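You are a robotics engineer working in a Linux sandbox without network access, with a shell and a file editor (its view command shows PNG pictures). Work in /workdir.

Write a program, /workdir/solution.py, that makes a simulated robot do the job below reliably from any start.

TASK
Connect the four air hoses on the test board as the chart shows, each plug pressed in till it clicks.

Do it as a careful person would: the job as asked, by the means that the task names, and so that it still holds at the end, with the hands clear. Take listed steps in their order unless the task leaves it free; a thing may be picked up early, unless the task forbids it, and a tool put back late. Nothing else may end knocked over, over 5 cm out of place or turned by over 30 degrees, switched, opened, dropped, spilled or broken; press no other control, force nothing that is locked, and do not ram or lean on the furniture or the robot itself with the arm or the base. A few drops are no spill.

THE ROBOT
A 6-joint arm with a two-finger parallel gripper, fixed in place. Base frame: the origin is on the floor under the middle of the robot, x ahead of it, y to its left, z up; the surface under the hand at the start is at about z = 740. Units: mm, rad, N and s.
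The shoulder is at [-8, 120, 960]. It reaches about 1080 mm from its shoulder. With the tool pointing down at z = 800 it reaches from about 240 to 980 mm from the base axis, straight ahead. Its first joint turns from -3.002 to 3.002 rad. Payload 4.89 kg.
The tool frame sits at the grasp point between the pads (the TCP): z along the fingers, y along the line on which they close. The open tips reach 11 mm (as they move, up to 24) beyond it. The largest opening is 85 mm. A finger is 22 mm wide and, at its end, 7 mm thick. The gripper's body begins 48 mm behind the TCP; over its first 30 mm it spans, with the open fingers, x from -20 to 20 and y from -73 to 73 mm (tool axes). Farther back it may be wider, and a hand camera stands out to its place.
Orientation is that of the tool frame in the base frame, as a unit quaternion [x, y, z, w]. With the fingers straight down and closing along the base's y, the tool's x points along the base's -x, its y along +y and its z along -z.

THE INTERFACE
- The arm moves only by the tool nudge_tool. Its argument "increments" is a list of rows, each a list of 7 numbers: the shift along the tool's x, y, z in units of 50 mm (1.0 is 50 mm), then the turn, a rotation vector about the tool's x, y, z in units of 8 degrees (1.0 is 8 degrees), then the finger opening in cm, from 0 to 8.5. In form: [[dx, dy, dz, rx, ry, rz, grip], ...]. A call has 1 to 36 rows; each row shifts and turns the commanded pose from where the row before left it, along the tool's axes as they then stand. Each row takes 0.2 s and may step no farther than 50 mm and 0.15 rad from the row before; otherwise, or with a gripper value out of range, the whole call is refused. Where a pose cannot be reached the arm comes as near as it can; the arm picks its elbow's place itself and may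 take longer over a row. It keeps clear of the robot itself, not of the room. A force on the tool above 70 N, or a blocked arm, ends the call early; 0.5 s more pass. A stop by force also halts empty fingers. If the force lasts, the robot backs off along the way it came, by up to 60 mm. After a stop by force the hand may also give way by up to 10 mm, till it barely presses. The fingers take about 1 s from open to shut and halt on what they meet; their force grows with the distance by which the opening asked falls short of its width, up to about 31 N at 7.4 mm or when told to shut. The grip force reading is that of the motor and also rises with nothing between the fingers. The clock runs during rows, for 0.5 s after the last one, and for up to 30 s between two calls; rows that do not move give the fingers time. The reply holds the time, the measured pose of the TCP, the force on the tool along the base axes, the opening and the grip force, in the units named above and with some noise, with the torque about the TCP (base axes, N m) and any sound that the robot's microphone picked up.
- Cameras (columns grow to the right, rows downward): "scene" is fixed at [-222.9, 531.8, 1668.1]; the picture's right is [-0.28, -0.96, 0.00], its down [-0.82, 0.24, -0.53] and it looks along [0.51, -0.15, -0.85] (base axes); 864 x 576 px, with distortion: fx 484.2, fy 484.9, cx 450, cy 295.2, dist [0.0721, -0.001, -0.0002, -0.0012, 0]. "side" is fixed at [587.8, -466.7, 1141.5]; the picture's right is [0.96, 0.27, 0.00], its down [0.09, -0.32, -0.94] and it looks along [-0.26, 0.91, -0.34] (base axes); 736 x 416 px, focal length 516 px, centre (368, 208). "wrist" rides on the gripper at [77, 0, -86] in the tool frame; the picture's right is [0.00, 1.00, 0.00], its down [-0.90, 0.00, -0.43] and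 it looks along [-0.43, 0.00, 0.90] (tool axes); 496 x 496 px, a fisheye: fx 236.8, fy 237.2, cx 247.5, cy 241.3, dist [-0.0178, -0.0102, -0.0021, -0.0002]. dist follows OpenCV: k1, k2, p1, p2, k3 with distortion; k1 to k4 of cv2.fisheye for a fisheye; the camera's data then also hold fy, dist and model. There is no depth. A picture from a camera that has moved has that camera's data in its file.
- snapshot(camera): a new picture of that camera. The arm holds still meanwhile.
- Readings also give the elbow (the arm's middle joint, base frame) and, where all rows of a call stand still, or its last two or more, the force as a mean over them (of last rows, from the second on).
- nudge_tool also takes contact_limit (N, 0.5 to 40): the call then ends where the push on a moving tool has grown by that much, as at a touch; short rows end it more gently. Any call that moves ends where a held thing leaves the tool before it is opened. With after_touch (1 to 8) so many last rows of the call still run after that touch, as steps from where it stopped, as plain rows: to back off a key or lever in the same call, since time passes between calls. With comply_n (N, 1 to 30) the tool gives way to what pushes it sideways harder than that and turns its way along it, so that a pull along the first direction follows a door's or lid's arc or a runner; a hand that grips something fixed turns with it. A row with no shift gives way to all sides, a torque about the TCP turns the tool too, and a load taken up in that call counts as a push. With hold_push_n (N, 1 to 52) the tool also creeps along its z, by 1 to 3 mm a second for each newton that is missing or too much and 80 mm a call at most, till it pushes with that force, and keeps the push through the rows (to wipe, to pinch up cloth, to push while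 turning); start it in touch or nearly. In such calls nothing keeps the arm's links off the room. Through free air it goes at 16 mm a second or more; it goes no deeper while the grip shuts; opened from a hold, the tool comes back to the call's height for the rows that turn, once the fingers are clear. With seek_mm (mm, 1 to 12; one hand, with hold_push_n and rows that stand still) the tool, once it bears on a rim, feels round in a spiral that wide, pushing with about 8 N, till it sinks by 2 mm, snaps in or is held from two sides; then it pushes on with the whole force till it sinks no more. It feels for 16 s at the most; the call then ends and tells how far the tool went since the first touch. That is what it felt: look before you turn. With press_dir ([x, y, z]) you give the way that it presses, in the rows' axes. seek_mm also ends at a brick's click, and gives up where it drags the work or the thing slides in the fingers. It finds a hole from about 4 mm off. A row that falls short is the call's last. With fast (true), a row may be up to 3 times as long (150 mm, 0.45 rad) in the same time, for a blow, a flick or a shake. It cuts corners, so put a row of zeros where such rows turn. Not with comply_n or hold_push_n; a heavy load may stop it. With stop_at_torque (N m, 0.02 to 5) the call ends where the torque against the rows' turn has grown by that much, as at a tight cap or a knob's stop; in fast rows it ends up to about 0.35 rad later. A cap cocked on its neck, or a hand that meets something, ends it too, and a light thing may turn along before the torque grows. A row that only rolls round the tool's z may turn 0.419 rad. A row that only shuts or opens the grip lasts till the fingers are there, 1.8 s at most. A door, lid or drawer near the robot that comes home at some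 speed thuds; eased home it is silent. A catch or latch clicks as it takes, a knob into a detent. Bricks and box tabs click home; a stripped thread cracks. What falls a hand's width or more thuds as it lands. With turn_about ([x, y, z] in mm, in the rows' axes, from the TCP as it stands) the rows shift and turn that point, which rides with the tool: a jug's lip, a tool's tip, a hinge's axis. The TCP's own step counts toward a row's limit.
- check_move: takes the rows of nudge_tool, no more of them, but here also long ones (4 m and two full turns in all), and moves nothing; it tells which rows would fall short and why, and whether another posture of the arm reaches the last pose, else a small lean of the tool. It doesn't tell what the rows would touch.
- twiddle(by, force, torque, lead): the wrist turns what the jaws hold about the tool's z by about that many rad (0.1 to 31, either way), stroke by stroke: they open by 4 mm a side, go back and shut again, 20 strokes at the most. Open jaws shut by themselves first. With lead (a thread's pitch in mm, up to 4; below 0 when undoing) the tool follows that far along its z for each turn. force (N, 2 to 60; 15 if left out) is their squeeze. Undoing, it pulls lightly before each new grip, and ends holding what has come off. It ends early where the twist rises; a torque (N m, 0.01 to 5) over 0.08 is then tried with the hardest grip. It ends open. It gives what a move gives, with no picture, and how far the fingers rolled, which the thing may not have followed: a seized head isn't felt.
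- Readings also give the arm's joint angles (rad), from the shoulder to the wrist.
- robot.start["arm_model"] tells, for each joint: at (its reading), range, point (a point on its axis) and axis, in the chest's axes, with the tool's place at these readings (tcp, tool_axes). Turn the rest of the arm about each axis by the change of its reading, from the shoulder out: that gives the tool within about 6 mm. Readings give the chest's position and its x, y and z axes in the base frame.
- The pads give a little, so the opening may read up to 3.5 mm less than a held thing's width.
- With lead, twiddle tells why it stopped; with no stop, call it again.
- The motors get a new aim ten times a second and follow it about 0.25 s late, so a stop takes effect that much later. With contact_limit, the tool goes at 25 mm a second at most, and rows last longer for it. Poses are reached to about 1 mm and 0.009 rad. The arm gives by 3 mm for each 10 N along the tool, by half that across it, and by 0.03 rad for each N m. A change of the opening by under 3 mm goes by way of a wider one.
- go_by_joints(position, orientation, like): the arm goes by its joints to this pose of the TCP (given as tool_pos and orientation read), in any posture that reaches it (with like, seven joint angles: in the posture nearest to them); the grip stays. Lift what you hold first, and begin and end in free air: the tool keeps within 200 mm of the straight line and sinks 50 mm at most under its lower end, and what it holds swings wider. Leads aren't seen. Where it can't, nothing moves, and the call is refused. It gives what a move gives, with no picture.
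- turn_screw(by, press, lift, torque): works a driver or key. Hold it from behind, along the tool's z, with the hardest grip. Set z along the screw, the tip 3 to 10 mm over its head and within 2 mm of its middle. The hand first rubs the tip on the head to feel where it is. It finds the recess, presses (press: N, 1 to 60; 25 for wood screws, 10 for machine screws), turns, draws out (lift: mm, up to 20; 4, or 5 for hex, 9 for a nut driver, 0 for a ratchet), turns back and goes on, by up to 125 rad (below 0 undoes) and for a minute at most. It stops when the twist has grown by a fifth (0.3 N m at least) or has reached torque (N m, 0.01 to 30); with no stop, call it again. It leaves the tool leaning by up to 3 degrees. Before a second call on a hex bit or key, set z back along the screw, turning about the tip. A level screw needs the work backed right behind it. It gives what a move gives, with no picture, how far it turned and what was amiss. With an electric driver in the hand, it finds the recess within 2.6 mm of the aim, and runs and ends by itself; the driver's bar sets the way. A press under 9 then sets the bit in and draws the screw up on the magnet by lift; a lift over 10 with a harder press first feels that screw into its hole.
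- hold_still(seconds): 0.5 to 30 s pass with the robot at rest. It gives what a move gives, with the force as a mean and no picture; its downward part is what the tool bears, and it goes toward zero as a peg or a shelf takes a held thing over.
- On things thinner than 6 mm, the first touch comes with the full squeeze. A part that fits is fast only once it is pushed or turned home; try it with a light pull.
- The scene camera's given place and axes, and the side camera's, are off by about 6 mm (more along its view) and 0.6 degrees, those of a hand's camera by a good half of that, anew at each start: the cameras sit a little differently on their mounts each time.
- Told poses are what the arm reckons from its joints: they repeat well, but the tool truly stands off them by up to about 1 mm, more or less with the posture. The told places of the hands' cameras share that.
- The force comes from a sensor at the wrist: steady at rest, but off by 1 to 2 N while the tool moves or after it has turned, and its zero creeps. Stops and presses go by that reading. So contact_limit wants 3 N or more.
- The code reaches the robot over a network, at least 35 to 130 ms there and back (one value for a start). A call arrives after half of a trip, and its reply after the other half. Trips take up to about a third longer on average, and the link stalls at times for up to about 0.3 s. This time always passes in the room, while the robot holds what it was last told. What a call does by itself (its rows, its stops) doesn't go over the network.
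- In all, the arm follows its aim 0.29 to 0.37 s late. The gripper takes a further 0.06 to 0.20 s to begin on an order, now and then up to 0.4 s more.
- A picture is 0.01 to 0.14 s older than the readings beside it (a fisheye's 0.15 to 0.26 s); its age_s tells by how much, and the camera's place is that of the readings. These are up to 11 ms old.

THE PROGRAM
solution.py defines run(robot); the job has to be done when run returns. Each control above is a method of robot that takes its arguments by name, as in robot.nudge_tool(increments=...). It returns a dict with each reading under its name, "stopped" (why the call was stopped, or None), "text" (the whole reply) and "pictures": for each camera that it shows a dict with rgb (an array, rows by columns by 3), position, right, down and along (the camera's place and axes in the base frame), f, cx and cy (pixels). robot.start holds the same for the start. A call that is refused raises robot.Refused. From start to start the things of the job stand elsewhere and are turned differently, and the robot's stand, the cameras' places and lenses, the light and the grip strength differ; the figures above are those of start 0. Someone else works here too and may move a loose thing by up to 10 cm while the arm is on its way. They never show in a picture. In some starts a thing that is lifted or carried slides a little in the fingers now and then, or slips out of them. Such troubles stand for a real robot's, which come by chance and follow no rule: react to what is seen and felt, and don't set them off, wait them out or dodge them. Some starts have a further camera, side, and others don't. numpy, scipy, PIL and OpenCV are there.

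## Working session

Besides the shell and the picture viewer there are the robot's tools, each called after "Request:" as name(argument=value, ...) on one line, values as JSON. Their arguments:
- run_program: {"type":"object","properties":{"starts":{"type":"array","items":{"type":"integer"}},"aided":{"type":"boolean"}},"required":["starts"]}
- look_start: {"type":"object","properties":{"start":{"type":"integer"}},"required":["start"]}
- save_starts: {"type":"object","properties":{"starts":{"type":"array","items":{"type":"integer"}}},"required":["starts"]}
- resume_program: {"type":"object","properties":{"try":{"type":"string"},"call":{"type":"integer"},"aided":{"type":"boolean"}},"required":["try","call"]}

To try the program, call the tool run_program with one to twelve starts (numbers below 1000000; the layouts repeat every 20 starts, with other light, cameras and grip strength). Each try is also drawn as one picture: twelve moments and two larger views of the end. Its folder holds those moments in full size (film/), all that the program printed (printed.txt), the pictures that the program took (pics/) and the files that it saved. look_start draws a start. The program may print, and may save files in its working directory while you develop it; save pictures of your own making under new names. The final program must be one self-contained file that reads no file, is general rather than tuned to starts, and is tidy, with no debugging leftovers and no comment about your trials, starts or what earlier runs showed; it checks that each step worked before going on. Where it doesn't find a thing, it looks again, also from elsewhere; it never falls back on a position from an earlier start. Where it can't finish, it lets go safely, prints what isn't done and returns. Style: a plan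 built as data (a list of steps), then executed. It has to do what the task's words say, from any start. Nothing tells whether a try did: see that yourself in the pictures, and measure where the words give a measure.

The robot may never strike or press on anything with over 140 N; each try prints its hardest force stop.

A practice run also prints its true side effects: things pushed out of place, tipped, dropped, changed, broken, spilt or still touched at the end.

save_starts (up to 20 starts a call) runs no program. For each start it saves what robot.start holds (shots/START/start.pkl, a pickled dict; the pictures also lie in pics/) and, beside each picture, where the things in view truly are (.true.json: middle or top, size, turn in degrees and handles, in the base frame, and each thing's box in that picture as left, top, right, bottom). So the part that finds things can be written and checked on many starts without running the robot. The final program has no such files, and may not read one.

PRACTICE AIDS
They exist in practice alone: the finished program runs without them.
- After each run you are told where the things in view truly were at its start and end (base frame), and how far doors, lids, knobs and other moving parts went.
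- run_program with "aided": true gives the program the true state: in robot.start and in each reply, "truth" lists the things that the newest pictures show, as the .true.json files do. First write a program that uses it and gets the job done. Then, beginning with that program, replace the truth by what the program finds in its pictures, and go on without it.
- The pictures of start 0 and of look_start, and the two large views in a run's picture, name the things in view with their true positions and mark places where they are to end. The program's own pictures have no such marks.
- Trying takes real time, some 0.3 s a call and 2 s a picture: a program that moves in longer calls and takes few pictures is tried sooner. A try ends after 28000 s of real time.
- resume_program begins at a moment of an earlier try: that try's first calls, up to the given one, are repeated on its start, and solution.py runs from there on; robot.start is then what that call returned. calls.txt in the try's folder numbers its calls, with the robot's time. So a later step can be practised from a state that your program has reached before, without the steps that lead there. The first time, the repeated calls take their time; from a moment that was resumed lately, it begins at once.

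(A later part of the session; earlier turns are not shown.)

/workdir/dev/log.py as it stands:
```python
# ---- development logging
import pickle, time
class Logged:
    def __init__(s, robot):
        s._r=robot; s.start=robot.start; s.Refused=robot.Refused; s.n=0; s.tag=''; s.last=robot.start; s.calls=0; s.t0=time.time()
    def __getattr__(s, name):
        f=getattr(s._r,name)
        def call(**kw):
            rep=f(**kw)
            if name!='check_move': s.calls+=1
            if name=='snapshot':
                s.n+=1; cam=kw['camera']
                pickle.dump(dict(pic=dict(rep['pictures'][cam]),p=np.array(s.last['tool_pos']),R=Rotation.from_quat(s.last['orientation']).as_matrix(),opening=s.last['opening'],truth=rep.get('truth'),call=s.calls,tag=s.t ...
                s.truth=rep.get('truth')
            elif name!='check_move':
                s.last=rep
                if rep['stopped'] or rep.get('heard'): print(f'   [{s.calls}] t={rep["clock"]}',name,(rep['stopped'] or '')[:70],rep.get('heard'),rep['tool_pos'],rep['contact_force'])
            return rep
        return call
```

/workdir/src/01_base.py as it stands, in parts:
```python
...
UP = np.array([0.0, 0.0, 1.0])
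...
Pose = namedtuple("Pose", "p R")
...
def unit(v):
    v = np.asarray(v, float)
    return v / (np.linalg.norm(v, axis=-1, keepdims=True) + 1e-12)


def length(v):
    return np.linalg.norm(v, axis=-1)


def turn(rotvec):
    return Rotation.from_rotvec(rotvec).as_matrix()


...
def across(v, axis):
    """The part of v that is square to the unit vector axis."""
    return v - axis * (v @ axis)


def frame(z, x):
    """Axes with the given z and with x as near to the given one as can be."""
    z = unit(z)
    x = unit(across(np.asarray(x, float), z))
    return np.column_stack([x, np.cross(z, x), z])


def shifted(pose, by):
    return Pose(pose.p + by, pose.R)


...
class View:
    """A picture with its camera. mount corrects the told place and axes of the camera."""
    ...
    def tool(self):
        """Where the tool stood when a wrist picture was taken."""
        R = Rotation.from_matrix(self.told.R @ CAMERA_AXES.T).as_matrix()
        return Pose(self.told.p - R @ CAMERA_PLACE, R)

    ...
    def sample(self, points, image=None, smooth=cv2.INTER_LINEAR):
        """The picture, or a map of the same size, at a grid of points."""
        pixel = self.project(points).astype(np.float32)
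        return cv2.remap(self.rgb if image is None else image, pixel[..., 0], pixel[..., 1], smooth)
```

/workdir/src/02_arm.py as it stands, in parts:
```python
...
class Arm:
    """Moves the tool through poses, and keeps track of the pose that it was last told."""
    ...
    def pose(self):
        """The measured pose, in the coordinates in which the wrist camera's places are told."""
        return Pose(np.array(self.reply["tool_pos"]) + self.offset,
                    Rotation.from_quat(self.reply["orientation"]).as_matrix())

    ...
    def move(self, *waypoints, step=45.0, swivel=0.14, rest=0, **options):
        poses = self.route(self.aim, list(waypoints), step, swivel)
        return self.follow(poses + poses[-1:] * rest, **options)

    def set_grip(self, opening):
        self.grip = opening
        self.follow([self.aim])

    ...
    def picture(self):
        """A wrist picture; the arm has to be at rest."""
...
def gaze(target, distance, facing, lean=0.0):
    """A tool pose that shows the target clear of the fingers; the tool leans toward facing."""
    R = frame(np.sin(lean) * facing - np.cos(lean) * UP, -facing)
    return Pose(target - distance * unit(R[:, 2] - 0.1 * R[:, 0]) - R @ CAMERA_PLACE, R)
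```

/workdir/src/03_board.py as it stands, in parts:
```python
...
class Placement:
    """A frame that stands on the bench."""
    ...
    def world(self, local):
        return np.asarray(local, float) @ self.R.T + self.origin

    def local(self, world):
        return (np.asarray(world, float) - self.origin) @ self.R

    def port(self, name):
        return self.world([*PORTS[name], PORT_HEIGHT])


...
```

Request:
run_program(starts=[1,3,5,6,8,9,12,14,16,19], aided=true)

```text
start 1: the program ran to its end; ended at 50 s after 30 calls; force stops 0; side effects: none; picture: runs/007_start1/film.png
truly, at the start (base frame, mm): blue air hose middle [587.0, 73.0, 743.0]; blue plug middle [518.0, -30.0, 747.0], turned -19.0 degrees; blue plug middle [575.0, -50.0, 747.0], turned -19.0 degrees; yellow air hose middle [152.0, 452.0, 743.0]; yellow plug middle [42.0, 395.0, 747.0], turned -48.0 degrees; yellow plug middle [82.0, 350.0, 747.0], turned -48.0 degrees; red air hose middle [89.0, 672.0, 743.0]; red plug middle [6.0, 581.0, 747.0], turned -28.0 degrees; red plug middle [59.0, 553.0, 747.0], turned -28.0 degrees; green air hose middle [488.0, 164.0, 750.0]; green plug middle [414.0, 67.0, 747.0], turned -22.0 degrees; green plug middle [470.0, 44.0, 747.0], turned -22.0 degrees; coil carton middle [-120.0, 771.0, 755.0], turned -50.0 degrees; seal tin middle [-194.0, 711.0, 750.0], turned -35.0 degrees; marked housing middle [-60.0, 845.0, 756.0], turned 39.0 degrees
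truly, at the end (base frame, mm): blue air hose middle [587.0, 73.0, 743.0]; blue plug middle [518.0, -30.0, 747.0], turned -19.0 degrees; blue plug middle [575.0, -50.0, 747.0], turned -19.0 degrees; yellow air hose middle [152.0, 452.0, 743.0]; yellow plug middle [42.0, 395.0, 747.0], turned -48.0 degrees; yellow plug middle [82.0, 350.0, 747.0], turned -48.0 degrees; red air hose middle [89.0, 672.0, 743.0]; red plug middle [6.0, 581.0, 747.0], turned -28.0 degrees; red plug middle [59.0, 553.0, 747.0], turned -28.0 degrees; green air hose middle [488.0, 164.0, 750.0]; green plug middle [414.0, 67.0, 747.0], turned -22.0 degrees; green plug middle [470.0, 44.0, 747.0], turned -22.0 degrees; coil carton middle [-120.0, 771.0, 755.0], turned -50.0 degrees; seal tin middle [-194.0, 711.0, 750.0], turned -35.0 degrees
t0 2222.951265335083
coarse 8.322282791137695 [314.         284.         740.          -0.80285146]
wrist 7.438433647155762 [ 3.23000000e+02  2.78000000e+02  7.40000000e+02 -7.33038286e-01]
[9] [325.96161342 279.97358574 740.17677213  -0.78569567] [-5.43607419e-03 -1.22357376e+00  2.68396198e+00 -5.70783526e-03
 -3.18667648e-03 -1.49752018e-03]
[10, 9, 7, 11, 4, 11, 5, 9] [324.22   283.1697 740.027   -0.7858] [ 4.1868e+00  7.3600e-02  3.4694e+00 -3.9000e-03 -5.4000e-03 -1.9000e-03]
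t1 2310.1203100681305

start 3: the program ran to its end; ended at 47 s after 30 calls; force stops 0; side effects: none; picture: runs/007_start3/film.png
truly, at the start (base frame, mm): blue air hose middle [807.0, 107.0, 743.0]; blue plug middle [683.0, 115.0, 747.0], turned -79.0 degrees; blue plug middle [694.0, 56.0, 747.0], turned -79.0 degrees; yellow air hose middle [212.0, 563.0, 743.0]; yellow plug middle [101.0, 509.0, 747.0], turned -50.0 degrees; yellow plug middle [139.0, 463.0, 747.0], turned -50.0 degrees; red air hose middle [164.0, 779.0, 743.0]; red plug middle [65.0, 706.0, 747.0], turned -40.0 degrees; red plug middle [111.0, 667.0, 747.0], turned -40.0 degrees; green air hose middle [525.0, 168.0, 743.0]; green plug middle [413.0, 182.0, 747.0], turned -26.0 degrees; green plug middle [466.0, 156.0, 747.0], turned -26.0 degrees; hose chart middle [719.0, 516.0, 873.0], turned -53.0 degrees
truly, at the end (base frame, mm): blue air hose middle [807.0, 107.0, 743.0]; blue plug middle [683.0, 115.0, 747.0], turned -79.0 degrees; blue plug middle [694.0, 56.0, 747.0], turned -79.0 degrees; yellow air hose middle [212.0, 563.0, 743.0]; yellow plug middle [101.0, 509.0, 747.0], turned -50.0 degrees; yellow plug middle [139.0, 463.0, 747.0], turned -50.0 degrees; red air hose middle [164.0, 779.0, 743.0]; red plug middle [65.0, 706.0, 747.0], turned -40.0 degrees; red plug middle [111.0, 667.0, 747.0], turned -40.0 degrees; green air hose middle [525.0, 168.0, 743.0]; green plug middle [413.0, 182.0, 747.0], turned -26.0 degrees; green plug middle [466.0, 156.0, 747.0], turned -26.0 degrees; coil carton middle [-49.0, 841.0, 755.0], turned -50.0 degrees; seal tin middle [-124.0, 781.0, 750.0], turned -35.0 degrees; marked housing middle [11.0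, 916.0, 756.0], turned 39.0 degrees
t0 2230.0286610126495
coarse 7.4357757568359375 [392.         356.         740.          -0.80285146]
wrist 7.170158386230469 [ 3.92000000e+02  3.50000000e+02  7.40000000e+02 -7.33038286e-01]
[9] [393.83353791 350.9398729  740.20220881  -0.78603745] [ 1.99972532e-03 -1.40694838e+00  3.11816335e+00 -4.52826748e-03
 -2.54799746e-03 -1.19725706e-03]
[9, 9, 8, 11, 4, 11, 7, 9] [395.5821 354.573  740.2083  -0.7859] [ 1.3959e+00  9.3620e-01  4.6301e+00 -8.0000e-03 -2.9000e-03 -1.4000e-03]
t1 2316.716909646988

start 5: the program ran to its end; ended at 47 s after 30 calls; force stops 0; side effects: none; picture: runs/007_start5/film.png
truly, at the start (base frame, mm): blue air hose middle [713.0, 68.0, 743.0]; blue plug middle [617.0, -10.0, 747.0], turned -36.0 degrees; blue plug middle [665.0, -46.0, 747.0], turned -37.0 degrees; yellow air hose middle [257.0, 590.0, 745.0]; yellow plug middle [179.0, 496.0, 747.0], turned -24.0 degrees; yellow plug middle [233.0, 466.0, 747.0], turned -28.0 degrees; red air hose middle [219.0, 610.0, 743.0]; red plug middle [100.0, 586.0, 747.0], turned -65.0 degrees; red plug middle [121.0, 532.0, 747.0], turned -58.0 degrees; green air hose middle [731.0, 133.0, 744.0]; green plug middle [600.0, 117.0, 747.0], turned -72.0 degrees; green plug middle [640.0, 60.0, 747.0], turned -69.0 degrees
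truly, at the end (base frame, mm): blue air hose middle [713.0, 68.0, 743.0]; blue plug middle [617.0, -10.0, 747.0], turned -36.0 degrees; blue plug middle [665.0, -46.0, 747.0], turned -37.0 degrees; yellow air hose middle [257.0, 590.0, 745.0]; yellow plug middle [179.0, 496.0, 747.0], turned -24.0 degrees; yellow plug middle [233.0, 466.0, 747.0], turned -28.0 degrees; red air hose middle [219.0, 610.0, 743.0]; red plug middle [100.0, 586.0, 747.0], turned -65.0 degrees; red plug middle [121.0, 532.0, 747.0], turned -58.0 degrees; green air hose middle [731.0, 133.0, 744.0]; green plug middle [600.0, 117.0, 747.0], turned -72.0 degrees; green plug middle [640.0, 60.0, 747.0], turned -69.0 degrees; coil carton middle [-49.0, 771.0, 755.0], turned -50.0 degrees; seal tin middle [-124.0, 711.0, 750.0], turned -35.0 degrees; marked housing middle [11.0, 845.0, 756.0], turned 39.0 degrees
t0 2179.0035679340363
coarse 8.424280166625977 [401.         281.         740.          -0.80285146]
wrist 7.227611541748047 [395.         281.         740.          -0.80285146]
[12] [392.4730342  281.31304592 740.32719153  -0.78582618] [-4.97963261e-05 -2.32190788e+00  5.73392752e+00 -4.56630309e-03
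  4.11431209e-04  1.96837693e-04]
[12, 9, 10, 11, 4, 11, 7, 9] [395.352  282.9604 739.9542  -0.7867] [-7.3910e-01  6.9700e-02  7.3384e+00 -5.7000e-03 -9.0000e-04  1.0000e-03]
t1 2274.0000512599945

start 6: the program ran to its end; ended at 49 s after 30 calls; force stops 0; side effects: none; picture: runs/007_start6/film.png
truly, at the start (base frame, mm): blue air hose middle [776.0, 73.0, 744.0]; blue plug middle [671.0, 21.0, 747.0], turned -50.0 degrees; blue plug middle [696.0, -27.0, 747.0], turned -48.0 degrees; yellow air hose middle [344.0, 592.0, 743.0]; yellow plug middle [223.0, 586.0, 747.0], turned -78.0 degrees; yellow plug middle [236.0, 527.0, 747.0], turned -78.0 degrees; red air hose middle [183.0, 622.0, 743.0]; red plug middle [61.0, 599.0, 747.0], turned -65.0 degrees; red plug middle [87.0, 544.0, 747.0], turned -65.0 degrees; green air hose middle [754.0, 149.0, 744.0]; green plug middle [626.0, 139.0, 747.0], turned -73.0 degrees; green plug middle [654.0, 88.0, 747.0], turned -76.0 degrees
truly, at the end (base frame, mm): blue air hose middle [776.0, 73.0, 744.0]; blue plug middle [671.0, 21.0, 747.0], turned -50.0 degrees; blue plug middle [696.0, -27.0, 747.0], turned -48.0 degrees; yellow air hose middle [344.0, 592.0, 743.0]; yellow plug middle [223.0, 586.0, 747.0], turned -78.0 degrees; yellow plug middle [236.0, 527.0, 747.0], turned -78.0 degrees; red air hose middle [183.0, 622.0, 743.0]; red plug middle [61.0, 599.0, 747.0], turned -65.0 degrees; red plug middle [87.0, 544.0, 747.0], turned -65.0 degrees; green air hose middle [754.0, 149.0, 744.0]; green plug middle [626.0, 139.0, 747.0], turned -73.0 degrees; green plug middle [654.0, 88.0, 747.0], turned -76.0 degrees; seal tin middle [-53.0, 781.0, 750.0], turned -35.0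 degrees; coil carton middle [21.0, 841.0, 755.0], turned -50.0 degrees; marked housing middle [81.0, 916.0, 756.0], turned 39.0 degrees
t0 2233.3250279426575
coarse 8.278726577758789 [491.         350.         740.          -0.76794487]
wrist 6.189260959625244 [ 4.67000000e+02  3.53000000e+02  7.40000000e+02 -7.33038286e-01]
[12] [465.39679331 352.49623625 739.92046056  -0.77970082] [-8.10613945e-04  5.48561902e-01 -1.15998844e+00  7.20363002e-04
  8.41833244e-05  3.94742529e-05]
[12, 9, 9, 11, 4, 11, 9, 9] [466.7035 352.9122 740.3465  -0.7864] [-8.5740e-01  2.0270e+00 -1.3485e+00  1.3000e-03 -3.6000e-03  5.5000e-03]
t1 2322.1260681152344

start 8: the program ran to its end; ended at 47 s after 30 calls; force stops 0; side effects: none; picture: runs/007_start8/film.png
truly, at the start (base frame, mm): blue air hose middle [760.0, 159.0, 743.0]; blue plug middle [691.0, 57.0, 747.0], turned -20.0 degrees; blue plug middle [747.0, 36.0, 747.0], turned -20.0 degrees; yellow air hose middle [364.0, 634.0, 743.0]; yellow plug middle [251.0, 584.0, 747.0], turned -52.0 degrees; yellow plug middle [288.0, 537.0, 747.0], turned -52.0 degrees; red air hose middle [233.0, 774.0, 743.0]; red plug middle [139.0, 694.0, 747.0], turned -35.0 degrees; red plug middle [188.0, 659.0, 747.0], turned -35.0 degrees; green air hose middle [734.0, 292.0, 746.0]; green plug middle [654.0, 196.0, 747.0], turned -21.0 degrees; green plug middle [710.0, 175.0, 747.0], turned -21.0 degrees
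truly, at the end (base frame, mm): blue air hose middle [760.0, 159.0, 743.0]; blue plug middle [691.0, 57.0, 747.0], turned -20.0 degrees; blue plug middle [747.0, 36.0, 747.0], turned -20.0 degrees; yellow air hose middle [364.0, 634.0, 743.0]; yellow plug middle [251.0, 584.0, 747.0], turned -52.0 degrees; yellow plug middle [288.0, 537.0, 747.0], turned -52.0 degrees; red air hose middle [233.0, 774.0, 743.0]; red plug middle [139.0, 694.0, 747.0], turned -35.0 degrees; red plug middle [188.0, 659.0, 747.0], turned -35.0 degrees; green air hose middle [734.0, 292.0, 746.0]; green plug middle [654.0, 196.0, 747.0], turned -21.0 degrees; green plug middle [710.0, 175.0, 747.0], turned -21.0 degrees; coil carton middle [21.0, 841.0, 755.0], turned -50.0 degrees; seal tin middle [-53.0, 781.0, 750.0], turned -35.0 degrees; marked housing middle [81.0, 916.0, 756.0], turned 39.0 degrees
t0 2174.5496621131897
coarse 7.7010955810546875 [467.         347.         740.          -0.80285146]
wrist 6.684879779815674 [467.         353.         740.          -0.76794487]
[8] [468.66538159 350.26500706 739.79574288  -0.79052061] [-1.03620413e-03  1.41317604e+00 -3.15902736e+00  1.93182569e-03
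 -6.43827633e-03 -2.82747945e-03]
[8, 9, 7, 11, 4, 11, 8, 9] [465.8765 352.7733 740.4886  -0.786 ] [ 3.4372e+00  1.4316e+00 -4.0731e+00  1.9000e-03 -4.1000e-03 -7.2000e-03]
t1 2262.1666038036346

start 9: the program ran to its end; ended at 48 s after 30 calls; force stops 0; side effects: none; picture: runs/007_start9/film.png
truly, at the start (base frame, mm): blue air hose middle [719.0, 198.0, 743.0]; blue plug middle [596.0, 196.0, 747.0], turned -75.0 degrees; blue plug middle [612.0, 138.0, 747.0], turned -75.0 degrees; yellow air hose middle [195.0, 566.0, 748.0]; yellow plug middle [130.0, 472.0, 747.0], turned -33.0 degrees; yellow plug middle [180.0, 439.0, 747.0], turned -33.0 degrees; red air hose middle [243.0, 702.0, 743.0]; red plug middle [123.0, 689.0, 747.0], turned -74.0 degrees; red plug middle [140.0, 631.0, 747.0], turned -74.0 degrees; green air hose middle [610.0, 246.0, 743.0]; green plug middle [496.0, 215.0, 747.0], turned -68.0 degrees; green plug middle [518.0, 160.0, 747.0], turned -68.0 degrees
truly, at the end (base frame, mm): blue air hose middle [719.0, 198.0, 743.0]; blue plug middle [596.0, 196.0, 747.0], turned -75.0 degrees; blue plug middle [612.0, 138.0, 747.0], turned -75.0 degrees; yellow air hose middle [195.0, 566.0, 748.0]; yellow plug middle [130.0, 472.0, 747.0], turned -33.0 degrees; yellow plug middle [180.0, 439.0, 747.0], turned -33.0 degrees; red air hose middle [243.0, 702.0, 743.0]; red plug middle [123.0, 689.0, 747.0], turned -74.0 degrees; red plug middle [140.0, 631.0, 747.0], turned -74.0 degrees; green air hose middle [610.0, 246.0, 743.0]; green plug middle [496.0, 215.0, 747.0], turned -68.0 degrees; green plug middle [518.0, 160.0, 747.0], turned -68.0 degrees; hose chart middle [554.0, 669.0, 873.0],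 turned -50.0 degrees
t0 2178.7308661937714
coarse 7.742001056671143 [323.         422.         740.          -0.80285146]
wrist 7.0970234870910645 [323.         428.         740.          -0.80285146]
[12] [318.48105349 426.14047453 740.15682268  -0.79131326] [ 9.06872337e-04 -1.07664920e+00  2.35899777e+00  6.20613713e-04
  1.95262308e-03  9.13831769e-04]
[12, 9, 10, 11, 4, 12, 7, 9] [323.4622 423.3603 740.4587  -0.7854] [-5.3194e+00  6.7270e-01  2.7188e+00  9.0000e-04  4.2000e-03 -4.5000e-03]
t1 2271.391445159912

start 12: the program ran to its end; ended at 47 s after 30 calls; force stops 0; side effects: none; picture: runs/007_start12/film.png
truly, at the start (base frame, mm): blue air hose middle [737.0, 216.0, 743.0]; blue plug middle [642.0, 136.0, 747.0], turned -36.0 degrees; blue plug middle [691.0, 101.0, 747.0], turned -36.0 degrees; yellow air hose middle [257.0, 654.0, 743.0]; yellow plug middle [148.0, 597.0, 747.0], turned -48.0 degrees; yellow plug middle [188.0, 552.0, 747.0], turned -48.0 degrees; red air hose middle [114.0, 643.0, 743.0]; red plug middle [18.0, 566.0, 747.0], turned -37.0 degrees; red plug middle [66.0, 530.0, 747.0], turned -37.0 degrees; green air hose middle [569.0, 196.0, 743.0]; green plug middle [450.0, 159.0, 747.0], turned -35.0 degrees; green plug middle [499.0, 125.0, 747.0], turned -35.0 degrees
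truly, at the end (base frame, mm): blue air hose middle [737.0, 216.0, 743.0]; blue plug middle [642.0, 136.0, 747.0], turned -36.0 degrees; blue plug middle [691.0, 101.0, 747.0], turned -36.0 degrees; yellow air hose middle [257.0, 654.0, 743.0]; yellow plug middle [148.0, 597.0, 747.0], turned -48.0 degrees; yellow plug middle [188.0, 552.0, 747.0], turned -48.0 degrees; red air hose middle [114.0, 643.0, 743.0]; red plug middle [18.0, 566.0, 747.0], turned -37.0 degrees; red plug middle [66.0, 530.0, 747.0], turned -37.0 degrees; green air hose middle [569.0, 196.0, 743.0]; green plug middle [450.0, 159.0, 747.0], turned -35.0 degrees; green plug middle [499.0, 125.0, 747.0], turned -35.0 degrees; coil carton middle [-49.0, 841.0, 755.0], turned -50.0 degrees; seal tin middle [-124.0, 781.0, 750.0], turned -35.0 degrees; marked housing middle [11.0, 916.0, 756.0], turned 39.0 degrees
t0 2277.817993402481
coarse 8.51013469696045 [ 3.98000000e+02  3.50000000e+02  7.40000000e+02 -7.33038286e-01]
wrist 7.042516708374023 [392.         353.         740.          -0.76794487]
[8] [394.69529813 356.46518502 740.08234329  -0.78538064] [ 6.14199992e-03 -5.68382546e-01  1.20114269e+00  1.99463887e-03
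  1.68653340e-03  7.89894491e-04]
[8, 9, 3, 11, 4, 11, 5, 9] [397.8402 353.9985 740.5489  -0.7859] [-3.7248e+00 -9.0350e-01  7.0520e-01  2.0000e-04  3.0000e-04  1.6000e-03]
t1 2351.1105105876923

start 14: the program ran to its end; ended at 49 s after 30 calls; force stops 0; side effects: none; picture: runs/007_start14/film.png
truly, at the start (base frame, mm): blue air hose middle [753.0, 75.0, 743.0]; blue plug middle [638.0, 30.0, 747.0], turned -54.0 degrees; blue plug middle [673.0, -19.0, 747.0], turned -54.0 degrees; yellow air hose middle [171.0, 594.0, 744.0]; yellow plug middle [110.0, 487.0, 747.0], turned -15.0 degrees; yellow plug middle [168.0, 470.0, 747.0], turned -17.0 degrees; red air hose middle [176.0, 593.0, 745.0]; red plug middle [51.0, 607.0, 747.0], turned -82.0 degrees; red plug middle [64.0, 547.0, 747.0], turned -84.0 degrees; green air hose middle [545.0, 111.0, 743.0]; green plug middle [421.0, 110.0, 747.0], turned -76.0 degrees; green plug middle [436.0, 52.0, 747.0], turned -76.0 degrees; hose chart middle [631.0, 499.0, 873.0], turned -43.0 degrees
truly, at the end (base frame, mm): blue air hose middle [753.0, 75.0, 743.0]; blue plug middle [638.0, 30.0, 747.0], turned -54.0 degrees; blue plug middle [673.0, -19.0, 747.0], turned -54.0 degrees; yellow air hose middle [171.0, 594.0, 744.0]; yellow plug middle [110.0, 487.0, 747.0], turned -15.0 degrees; yellow plug middle [168.0, 470.0, 747.0], turned -17.0 degrees; red air hose middle [176.0, 593.0, 745.0]; red plug middle [51.0, 607.0, 747.0], turned -82.0 degrees; red plug middle [64.0, 547.0, 747.0], turned -84.0 degrees; green air hose middle [545.0, 111.0, 743.0]; green plug middle [421.0, 110.0, 747.0], turned -76.0 degrees; green plug middle [436.0, 52.0, 747.0], turned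 -76.0 degrees; coil carton middle [-85.0, 806.0, 755.0], turned -50.0 degrees; seal tin middle [-159.0, 746.0, 750.0], turned -35.0 degrees; marked housing middle [-25.0, 880.0, 756.0], turned 39.0 degrees
t0 2179.8348984718323
coarse 6.907138824462891 [ 3.59000000e+02  3.17000000e+02  7.40000000e+02 -6.98131701e-01]
wrist 6.456606388092041 [365.         320.         740.          -0.80285146]
[9] [360.02986475 317.11250934 739.89838507  -0.78863222] [ 1.38111536e-03  7.00614856e-01 -1.49128452e+00 -3.28983876e-03
  9.95894332e-04  4.70284923e-04]
[9, 9, 8, 11, 4, 11, 8, 9] [360.56   317.2652 740.1662  -0.7855] [-5.2030e-01  1.7502e+00 -1.6168e+00 -1.7000e-03  2.9000e-03 -2.9000e-03]
t1 2265.7622921466827

start 16: the program ran to its end; ended at 47 s after 30 calls; force stops 0; side effects: none; picture: runs/007_start16/film.png
truly, at the start (base frame, mm): blue air hose middle [643.0, 115.0, 743.0]; blue plug middle [550.0, 33.0, 747.0], turned -34.0 degrees; blue plug middle [600.0, -1.0, 747.0], turned -34.0 degrees; yellow air hose middle [83.0, 539.0, 745.0]; yellow plug middle [-16.0, 466.0, 747.0], turned -44.0 degrees; yellow plug middle [22.0, 435.0, 747.0], turned -43.0 degrees; red air hose middle [58.0, 583.0, 743.0]; red plug middle [-63.0, 597.0, 747.0], turned -83.0 degrees; red plug middle [-57.0, 539.0, 747.0], turned -79.0 degrees; green air hose middle [358.0, 174.0, 743.0]; green plug middle [237.0, 170.0, 747.0], turned -33.0 degrees; green plug middle [287.0, 138.0, 747.0], turned -33.0 degrees; hose chart middle [457.0, 623.0, 873.0], turned -55.0 degrees
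truly, at the end (base frame, mm): blue air hose middle [643.0, 115.0, 743.0]; blue plug middle [550.0, 33.0, 747.0], turned -34.0 degrees; blue plug middle [600.0, -1.0, 747.0], turned -34.0 degrees; yellow air hose middle [83.0, 539.0, 745.0]; yellow plug middle [-16.0, 466.0, 747.0], turned -44.0 degrees; yellow plug middle [22.0, 435.0, 747.0], turned -43.0 degrees; red air hose middle [58.0, 583.0, 743.0]; red plug middle [-63.0, 597.0, 747.0], turned -83.0 degrees; red plug middle [-57.0, 539.0, 747.0], turned -79.0 degrees; green air hose middle [358.0, 174.0, 743.0]; green plug middle [237.0, 170.0, 747.0], turned -33.0 degrees; green plug middle [287.0, 138.0, 747.0], turned -33.0 degrees; seal tin middle [-265.0, 781.0, 750.0], turned -35.0 degrees; coil carton middle [-191.0, 841.0, 755.0], turned -50.0 degrees
t0 2233.5061633586884
coarse 8.060787200927734 [248.         350.         740.          -0.76794487]
wrist 7.282957077026367 [254.         350.         740.          -0.80285146]
[11] [251.20046148 350.61153351 740.11117662  -0.79045165] [ 1.99439914e-03 -7.64159383e-01  1.63802615e+00 -7.77797451e-04
  3.84812232e-03  1.77545321e-03]
[11, 9, 9, 11, 4, 11, 7, 9] [254.1389 352.5475 740.0234  -0.7859] [-1.0100e+00  1.7297e+00  2.8959e+00 -2.6000e-03  6.3000e-03 -2.2000e-03]
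t1 2320.307234287262

start 19: the program ran to its end; ended at 47 s after 30 calls; force stops 0; side effects: none; picture: runs/007_start19/film.png
truly, at the start (base frame, mm): blue air hose middle [774.0, 174.0, 743.0]; blue plug middle [700.0, 76.0, 747.0], turned -23.0 degrees; blue plug middle [756.0, 53.0, 747.0], turned -23.0 degrees; yellow air hose middle [273.0, 734.0, 743.0]; yellow plug middle [210.0, 628.0, 747.0], turned -17.0 degrees; yellow plug middle [268.0, 611.0, 747.0], turned -17.0 degrees; red air hose middle [179.0, 620.0, 743.0]; red plug middle [78.0, 549.0, 747.0], turned -41.0 degrees; red plug middle [123.0, 510.0, 747.0], turned -41.0 degrees; green air hose middle [614.0, 234.0, 743.0]; green plug middle [522.0, 147.0, 747.0], turned -23.0 degrees; green plug middle [577.0, 123.0, 747.0], turned -23.0 degrees
truly, at the end (base frame, mm): blue air hose middle [774.0, 174.0, 743.0]; blue plug middle [700.0, 76.0, 747.0], turned -23.0 degrees; blue plug middle [756.0, 53.0, 747.0], turned -23.0 degrees; yellow air hose middle [273.0, 734.0, 743.0]; yellow plug middle [210.0, 628.0, 747.0], turned -17.0 degrees; yellow plug middle [268.0, 611.0, 747.0], turned -17.0 degrees; red air hose middle [179.0, 620.0, 743.0]; red plug middle [78.0, 549.0, 747.0], turned -41.0 degrees; red plug middle [123.0, 510.0, 747.0], turned -41.0 degrees; green air hose middle [614.0, 234.0, 743.0]; green plug middle [522.0, 147.0, 747.0], turned -23.0 degrees; green plug middle [577.0, 123.0, 747.0], turned -23.0 degrees; coil carton middle [-14.0, 877.0, 755.0], turned -50.0 degrees; seal tin middle [-88.0, 817.0, 750.0], turned -35.0 degrees
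t0 2281.554325580597
coarse 8.452581405639648 [449.         440.         740.          -0.80285146]
wrist 5.057405948638916 [ 4.31000000e+02  3.89000000e+02  7.40000000e+02 -7.33038286e-01]
[11] [430.03551883 385.96033528 739.7003212   -0.78801295] [-1.97719403e-02  2.11770492e+00 -5.06119567e+00  4.04039234e-03
 -3.04958738e-03 -1.45190217e-03]
[12, 9, 10, 11, 4, 11, 9, 9] [432.349  389.068  740.2667  -0.7862] [ 9.3140e-01  5.8808e+00 -4.3000e+00  3.4000e-03 -2.8000e-03 -3.4000e-03]
t1 2356.3452932834625
```

```bash
cd /workdir; cat > dev/lib.py <<'EOF'
import glob,pickle,sys,time
src=''.join(open(f).read() for f in sorted(glob.glob('/workdir/src/0*.py')))
exec(compile(src,'/workdir/v/all.py','exec')); open('/workdir/v/all.py','w').write(src)
def load(d,pat='*wrist*'):
    try: b,m=pickle.load(open(d+'/cal.pkl','rb'))[:2]
    except Exception: b,m=[0,0,740,0],np.zeros(6)
    out=[]
    for f in sorted(glob.glob(d+'/s'+pat+'.pkl')):
        x=pickle.load(open(f,'rb')); c=View(x['pic'],m if 'wrist' in f else None,x.get('opening',85)); c.x=x; c.name=f; out.append(c)
    return Placement(*b),out
def save(n,rgb): cv2.imwrite(n,np.ascontiguousarray(rgb[...,::-1]))
def tile(ims,cols):
    ims=list(ims)
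    while len(ims)%cols: ims.append(ims[0]*0)
    return np.vstack([np.hstack(ims[i:i+cols]) for i in range(0,len(ims),cols)])
EOF
cat > dev/m8.py <<'EOF'
exec(open('dev/lib.py').read())
ims=[]
for s in (1,5,6,14):
    b,V=load(f'runs/007_start{s}')
    ims+=[V[i].rgb[:400] for i in ((2,8,10) if s!=14 else (4,6,11))]
save('v/a.png',tile(ims,3))
for d in sorted(glob.glob('runs/007*')):
    b,V=load(d)
    A=np.vstack([np.hstack([c.tool.R,np.eye(3)]) for c in V]); y=np.concatenate([c.told.p-c.x['p'] for c in V])
    x=np.linalg.lstsq(A,y,rcond=None)[0]; print(d,np.round(x,2),np.round((A@x-y).std(),2),np.round(np.mean([Rotation.from_matrix(c.tool.R.T@c.x['R']).as_rotvec() for c in V],0),4))
EOF
python3 dev/m8.py
```

```text
runs/007_start1 [ 7.676e+01  1.000e-02 -8.655e+01 -9.400e-01  7.000e-02  4.500e-01] 0.18 [0.0006 0.0007 0.0009]
runs/007_start12 [ 7.695e+01 -4.000e-02 -8.617e+01  9.700e-01  2.500e-01  9.200e-01] 0.14 [-0.0009  0.0007  0.0014]
runs/007_start14 [ 7.689e+01  8.000e-02 -8.628e+01  1.100e-01 -7.200e-01  5.100e-01] 0.14 [ 0.0003 -0.0012  0.0007]
runs/007_start16 [ 7.684e+01 -8.000e-02 -8.625e+01 -1.400e-01 -8.200e-01  6.000e-01] 0.1 [-0.0003 -0.0008 -0.0004]
runs/007_start19 [ 7.806e+01 -8.000e-02 -8.561e+01  9.400e-01  2.000e-01  8.600e-01] 0.16 [-0.0003 -0.0002 -0.0008]
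runs/007_start3 [ 7.674e+01  5.000e-02 -8.607e+01 -5.600e-01  6.000e-01  8.700e-01] 0.18 [0.0006 0.0004 0.0003]
runs/007_start5 [ 7.692e+01  3.000e-02 -8.598e+01 -4.000e-01  4.500e-01  7.000e-01] 0.15 [ 0.0005 -0.0005 -0.0002]
runs/007_start6 [ 76.88   0.15 -86.28   0.22  -0.71   0.6 ] 0.14 [ 0.001  -0.0003  0.0012]
runs/007_start8 [ 76.81   0.13 -86.12  -0.67  -0.79   0.79] 0.1 [ 0.0002 -0.0012  0.0006]
runs/007_start9 [ 76.78  -0.   -85.98  -0.94  -0.5    0.84] 0.11 [-0.0007 -0.0018  0.0004]
```

View /workdir/v/a.png

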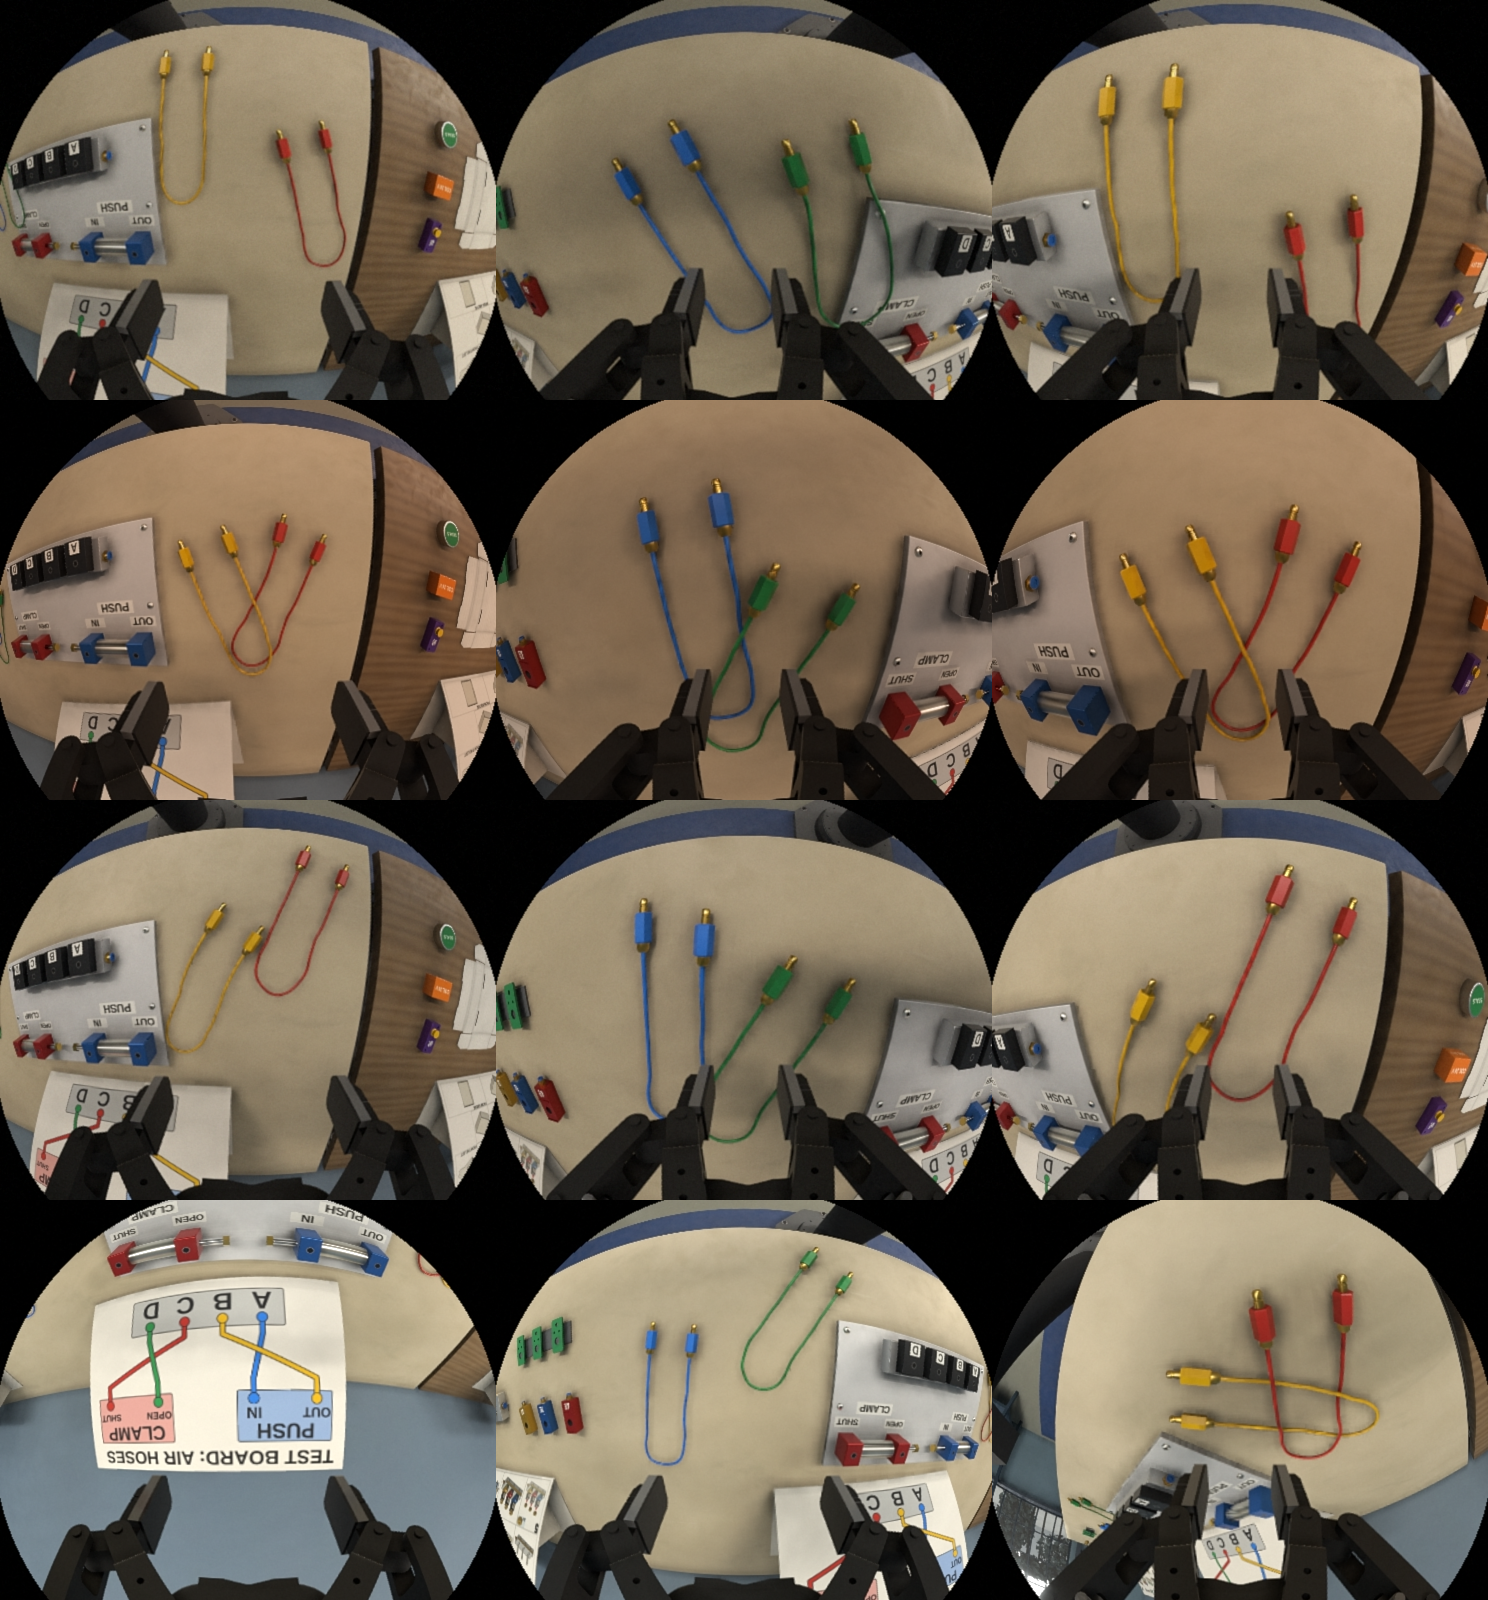

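```bash
cd /workdir; cat > dev/m9.py <<'EOF'
exec(open('dev/lib.py').read())
b,V=load('runs/007_start14')
ch=Placement(631,499,740,np.radians(-43))
ims=[]
for c in (V[4],V[0]):
    t=np.radians(62)
    a,s=np.meshgrid(np.arange(-230,230,1/1.5),np.arange(320,-20,-1/1.5))
    P=ch.world(np.stack([a,-96.5+s*np.cos(t),s*np.sin(t)],-1))
    im=c.sample(P,smooth=cv2.INTER_CUBIC).copy()
    for x in range(-200,201,50): im[::5,int((x+230)*1.5)]=(255,0,255)
    for x in range(0,301,50): im[int((320-x)*1.5),::5]=(255,0,255)
    ims.append(im)
save('v/a.png',np.hstack(ims))
# colours
for d in sorted(glob.glob('runs/007*')):
    b,V=load(d); out=[]
    for col in ('red','green','blue','yellow'):
        px=[]
        for c in V[8:]:
            for t in c.x['truth']:
                if t['name']==col+' plug':
                    n=turn(UP*np.radians(t['yaw']))@[0,-1,0]
                    if length(t['centre']-c.p)<260:
                        P=np.array(t['centre'])+np.array([[k*n+j*np.cross(n,UP) for k in (-10,-3,4)] for j in (-3,0,3)])
                        px+=list(c.sample(P).reshape(-1,3))
        out.append(np.median(px,0).astype(int))
    print(d[9:],*out,'table',V[0].sample(b.world([[[0,-80,0]]]))[0,0],'plate',V[0].sample(b.world([[[0,70,10]]]))[0,0],'blk',V[0].sample(b.world([[[-75,130,53],[75,130,53]]]))[0].tolist())
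EOF
python3 dev/m9.py
```

```text
start1 [160  43  33] [23 62 31] [ 26  64 112] [190 142  29] table [169 152 122] plate [170 163 155] blk [[33, 62, 103], [105, 28, 25]]
start12 [131  36  29] [34 81 44] [ 28  65 120] [129  94  12] table [153 139 113] plate [155 151 146] blk [[30, 56, 95], [97, 26, 26]]
start14 [162  46  38] [ 60 133  75] [ 41  97 172] [202 156  36] table [219 202 168] plate [226 223 215] blk [[42, 80, 134], [149, 45, 43]]
start16 [114  32  26] [21 68 34] [ 27  68 122] [135 102  16] table [135 127 107] plate [139 141 139] blk [[22, 47, 86], [84, 23, 23]]
start19 [165  52  45] [30 78 40] [ 33  78 139] [173 126  25] table [165 148 122] plate [169 162 158] blk [[31, 57, 97], [103, 25, 26]]
start3 [133  36  32] [28 79 41] [ 32  81 152] [171 130  24] table [157 142 126] plate [155 152 155] blk [[25, 53, 96], [97, 25, 26]]
start5 [146  33  24] [30 67 36] [ 34  73 123] [174 115  14] table [166 135 100] plate [175 154 138] blk [[32, 53, 85], [108, 26, 22]]
start6 [152  45  37] [35 83 46] [ 40  94 165] [176 131  20] table [185 168 138] plate [184 179 172] blk [[32, 64, 106], [119, 34, 33]]
start8 [126  36  32] [26 75 43] [ 29  80 151] [141 108  15] table [148 142 120] plate [148 153 153] blk [[23, 52, 95], [96, 27, 28]]
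start9 [131  35  27] [36 88 42] [ 30  72 120] [174 128  39] table [179 156 116] plate [180 167 148] blk [[33, 61, 95], [112, 29, 25]]
```

View /workdir/v/a.png

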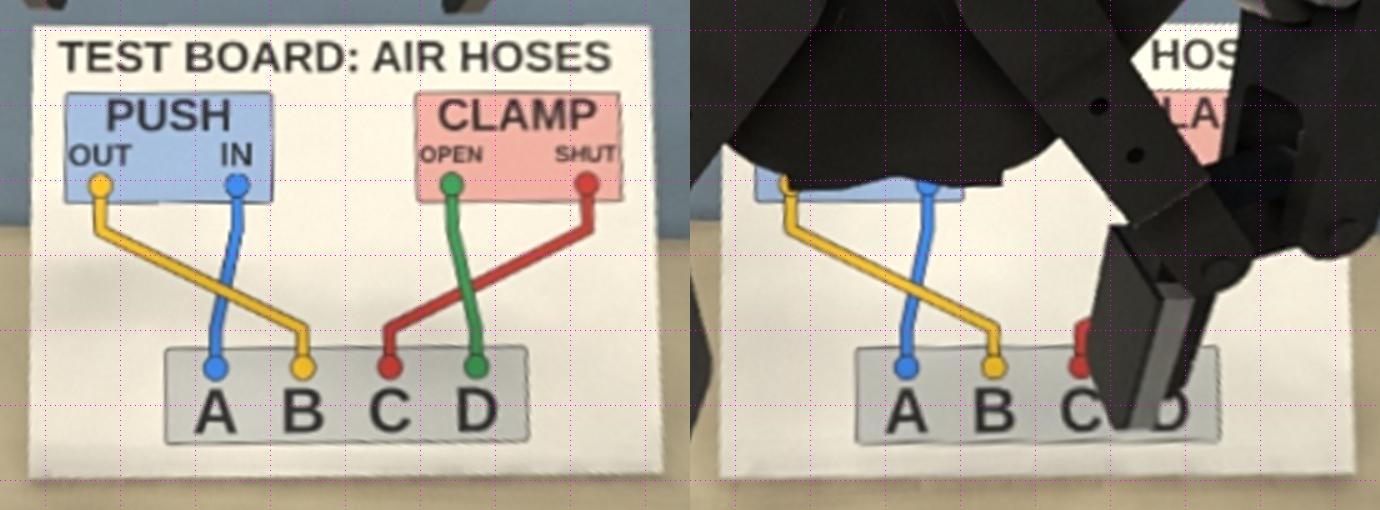

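```bash
cd /workdir; cat > dev/e6.py <<'EOF'
def run(robot):
    robot=Logged(robot); arm=Arm(robot)
    board=Placement(324.87,354.65,740,np.radians(-45)); U,V=board.u,board.v
    def tool_for(n,down,a):
        down=unit(across(down,n)); return frame(np.cos(a)*down+np.sin(a)*n,np.cos(a)*n-np.sin(a)*down)
    def snap(tag,cams=('side',)):
        robot.tag=tag
        for c in cams: arm.picture() if c=='wrist' else robot.snapshot(camera=c)
    def find(col,near):
        snap('find',('wrist',))
        t=min((t for t in robot.truth if t['name']==col+' plug' and t['tilt']>45),key=lambda t:length(t['centre']-np.array(near))); print(t,board.local(t['centre']))
        n=turn(UP*np.radians(t['yaw']))@[0,-1,0]
        return np.array(t['centre'])-3*n,n
    def pick(c,n,al,gam=0):
        R=tool_for(turn(UP*gam)@n,-UP,al)
        nt=np.array([np.cos(al),0,np.sin(al)]); dt=np.array([-np.sin(al),0,np.cos(al)])
        g=dt*(11*np.sin(al)+24.5*np.cos(al)-6)+nt*(11*np.cos(al)+24.5*np.sin(al)+2.5-13)
        P=Pose(c-R@g,R); arm.grip=36
        arm.move(shifted(P,UP*170),shifted(P,UP*15)); arm.move(P,contact_limit=5,rest=2); snap('at',('side','wrist'))
        arm.set_grip(0); print('opening',arm.opening); snap('shut',('wrist',))
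        arm.move(shifted(P,UP*110),step=25)
        return g+26.5*nt
    def insert(tip,al,name,h,pull=0):
        R=tool_for(-UP,h,al); P=Pose(board.port(name)-R@tip,R)
        arm.move(shifted(P,UP*70),step=25,swivel=0.1,rest=2); snap('over',('side','wrist'))
        arm.move(shifted(P,UP*5),step=25,rest=2); snap('near',('wrist',)); print('err',arm.pose.p-P.p)
        f0=arm.force
        arm.move(shifted(P,-UP*24),contact_limit=25); print(name,'depth',arm.pose.p-P.p,arm.force-f0,arm.reply.get('heard'))
        for k in range(pull):
            arm.move(shifted(arm.aim,UP*2),rest=2); print(' pull',np.round(arm.pose.p-P.p,1),np.round(arm.force-f0,1),arm.reply.get('heard'))
        if pull: arm.move(shifted(P,-UP*14))
        arm.set_grip(30)
        arm.move(shifted(arm.aim,-R[:,2]*40),shifted(arm.aim,-R[:,2]*40+UP*130),rest=2); snap('done',('side','scene'))
    al=np.radians(50)
    arm.move(gaze(board.world([280,0,0]),300,V),rest=2)
    c,n=find('green',[422,104,747]); tip=pick(c,n,al); insert(tip,al,'CLAMP OPEN',V)
    arm.move(gaze(board.world([230,0,0]),300,V),rest=2)
    c,n=find('green',[500,200,747]); tip=pick(c,n,np.radians(45),-0.3); insert(tip,np.radians(45),'D',V,pull=7)
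    arm.move(gaze(board.world([230,0,0]),300,V),rest=2)
    c,n=find('blue',[571,129,747]); tip=pick(c,n,al)
    R=tool_for(-UP,V,al)
    for z in (1000,1100,1200,1300):
        arm.move(Pose(np.array([600,150,z]),R),step=25,rest=3); snap('hang')
    for z,uu in ((1200,330),(1100,290),(1000,200),(930,100),(910,0)):
        arm.move(Pose(board.world([uu,60,z-740]),R),step=25,rest=3); snap('lay')
    insert(tip,al,'PUSH IN',turn(UP*0.3)@V)
    arm.move(gaze(board.world([100,40,0]),330,V),rest=2); snap('end',('wrist',))
EOF
cat src/01_base.py src/02_arm.py src/03_board.py dev/log.py dev/e6.py > solution.py
```

```text
(no output)
```

Request:
run_program(starts=[0], aided=true)

```text
start 0: the program ran to its end; ended at 100 s after 85 calls; force stops 1, the hardest at 70 N; side effects: none; picture: runs/008_start0/film.png
truly, at the start (base frame, mm): blue air hose middle [681.0, 184.0, 743.0]; blue plug middle [571.0, 129.0, 747.0], turned -49.0 degrees; blue plug middle [610.0, 83.0, 747.0], turned -49.0 degrees; yellow air hose middle [109.0, 581.0, 743.0]; yellow plug middle [22.0, 494.0, 747.0], turned -31.0 degrees; yellow plug middle [73.0, 463.0, 747.0], turned -31.0 degrees; red air hose middle [3.0, 692.0, 743.0]; red plug middle [-59.0, 585.0, 747.0], turned -16.0 degrees; red plug middle [-1.0, 569.0, 747.0], turned -16.0 degrees; green air hose middle [527.0, 168.0, 743.0]; green plug middle [422.0, 104.0, 747.0], turned -45.0 degrees; green plug middle [464.0, 62.0, 747.0], turned -45.0 degrees; hose chart middle [541.0, 622.0, 873.0], turned -53.0 degrees
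truly, at the end (base frame, mm): blue air hose middle [440.0, 424.0, 785.0]; blue plug middle [330.0, 508.0, 767.0], turned -53.0 degrees; blue plug middle [509.0, 231.0, 750.0], turned 22.0 degrees; yellow air hose middle [109.0, 581.0, 743.0]; yellow plug middle [22.0, 494.0, 747.0], turned -31.0 degrees; yellow plug middle [73.0, 463.0, 747.0], turned -31.0 degrees; red air hose middle [3.0, 692.0, 743.0]; red plug middle [-59.0, 585.0, 747.0], turned -16.0 degrees; red plug middle [-1.0, 569.0, 747.0], turned -16.0 degrees; green air hose middle [533.0, 351.0, 792.0]; green plug middle [479.0, 401.0, 803.0], turned -45.0 degrees; green plug middle [407.0, 349.0, 757.0], turned -81.0 degrees; hose chart middle [541.0, 622.0, 873.0], turned -53.0 degrees
{'name': 'green plug', 'centre': [422.0, 104.0, 747.0], 'size': [16.0, 14.0, 47.0], 'yaw': -45.0, 'tilt': 90, 'foot_top_z': [740.0, 754.0]} [ 245.91759636 -108.55503305    7.        ]
opening 16.0
err [-0.29785061  0.11709615  4.06638207]
   [15] t=19.4 nudge_tool  snap [465.8, 388.4, 819.6] [1.3, 2.0, 22.1]
CLAMP OPEN depth [  0.20214939   0.11709615 -14.53361793] [ 0.38  4.47 17.73] snap
{'name': 'green plug', 'centre': [518.0, 223.0, 747.0], 'size': [16.0, 14.0, 47.0], 'yaw': -25.0, 'tilt': 90, 'foot_top_z': [736.0, 758.0]} [229.65414039  43.47292491   7.        ]
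   [23] t=30.3 nudge_tool stopped in row 3: the force on the tool changed by as much as was aske None [529.2, 236.0, 766.8] [0.2, -0.2, 0.9]
opening 16.7
err [ 4.09355936 -1.16770259 68.38368322]
D depth [ 4.19355936 -1.16770259 68.48368322] [-0.9  3.2 -4.5] None
 pull [ 4.2 -1.  70.4] [-0.5  3.3 -4.5] None
 pull [ 4.2 -0.9 72.6] [-0.3  3.7 -4.8] None
 pull [ 4.3 -0.8 74.4] [-0.4  3.1 -4.8] None
 pull [ 4.1 -1.2 76.6] [-0.7  3.6 -4.8] None
 pull [ 4.1 -0.8 78.1] [-0.7  3.8 -4.9] None
 pull [ 4.3 -0.9 80.3] [-0.4  3.3 -4.7] None
 pull [ 4.  -0.8 82.2] [-0.3  3.5 -4.7] None
   [43] t=52.4 nudge_tool  thud [379.2, 275.5, 911.3] [0.6, 0.8, -0.3]
{'name': 'blue plug', 'centre': [571.0, 129.0, 747.0], 'size': [16.0, 14.0, 47.0], 'yaw': -49.0, 'tilt': 90, 'foot_top_z': [740.0, 754.0]} [333.59883723  14.48154688   7.        ]
   [49] t=59.2 nudge_tool stopped in row 11: the force on the tool passed its limit at 70 N (the None [591.1, 143.0, 762.3] [-1.1, 4.1, -0.9]
opening 16.0
err [-2.52757068 -2.11067334  5.01432119]
   [79] t=93.7 nudge_tool stopped in row 1: the force on the tool changed by as much as was aske None [362.3, 489.1, 832.4] [1.0, 0.1, 0.1]
PUSH IN depth [-1.72757068 -1.81067334 -1.48567881] [ 1.28  2.17 -5.87] None
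```

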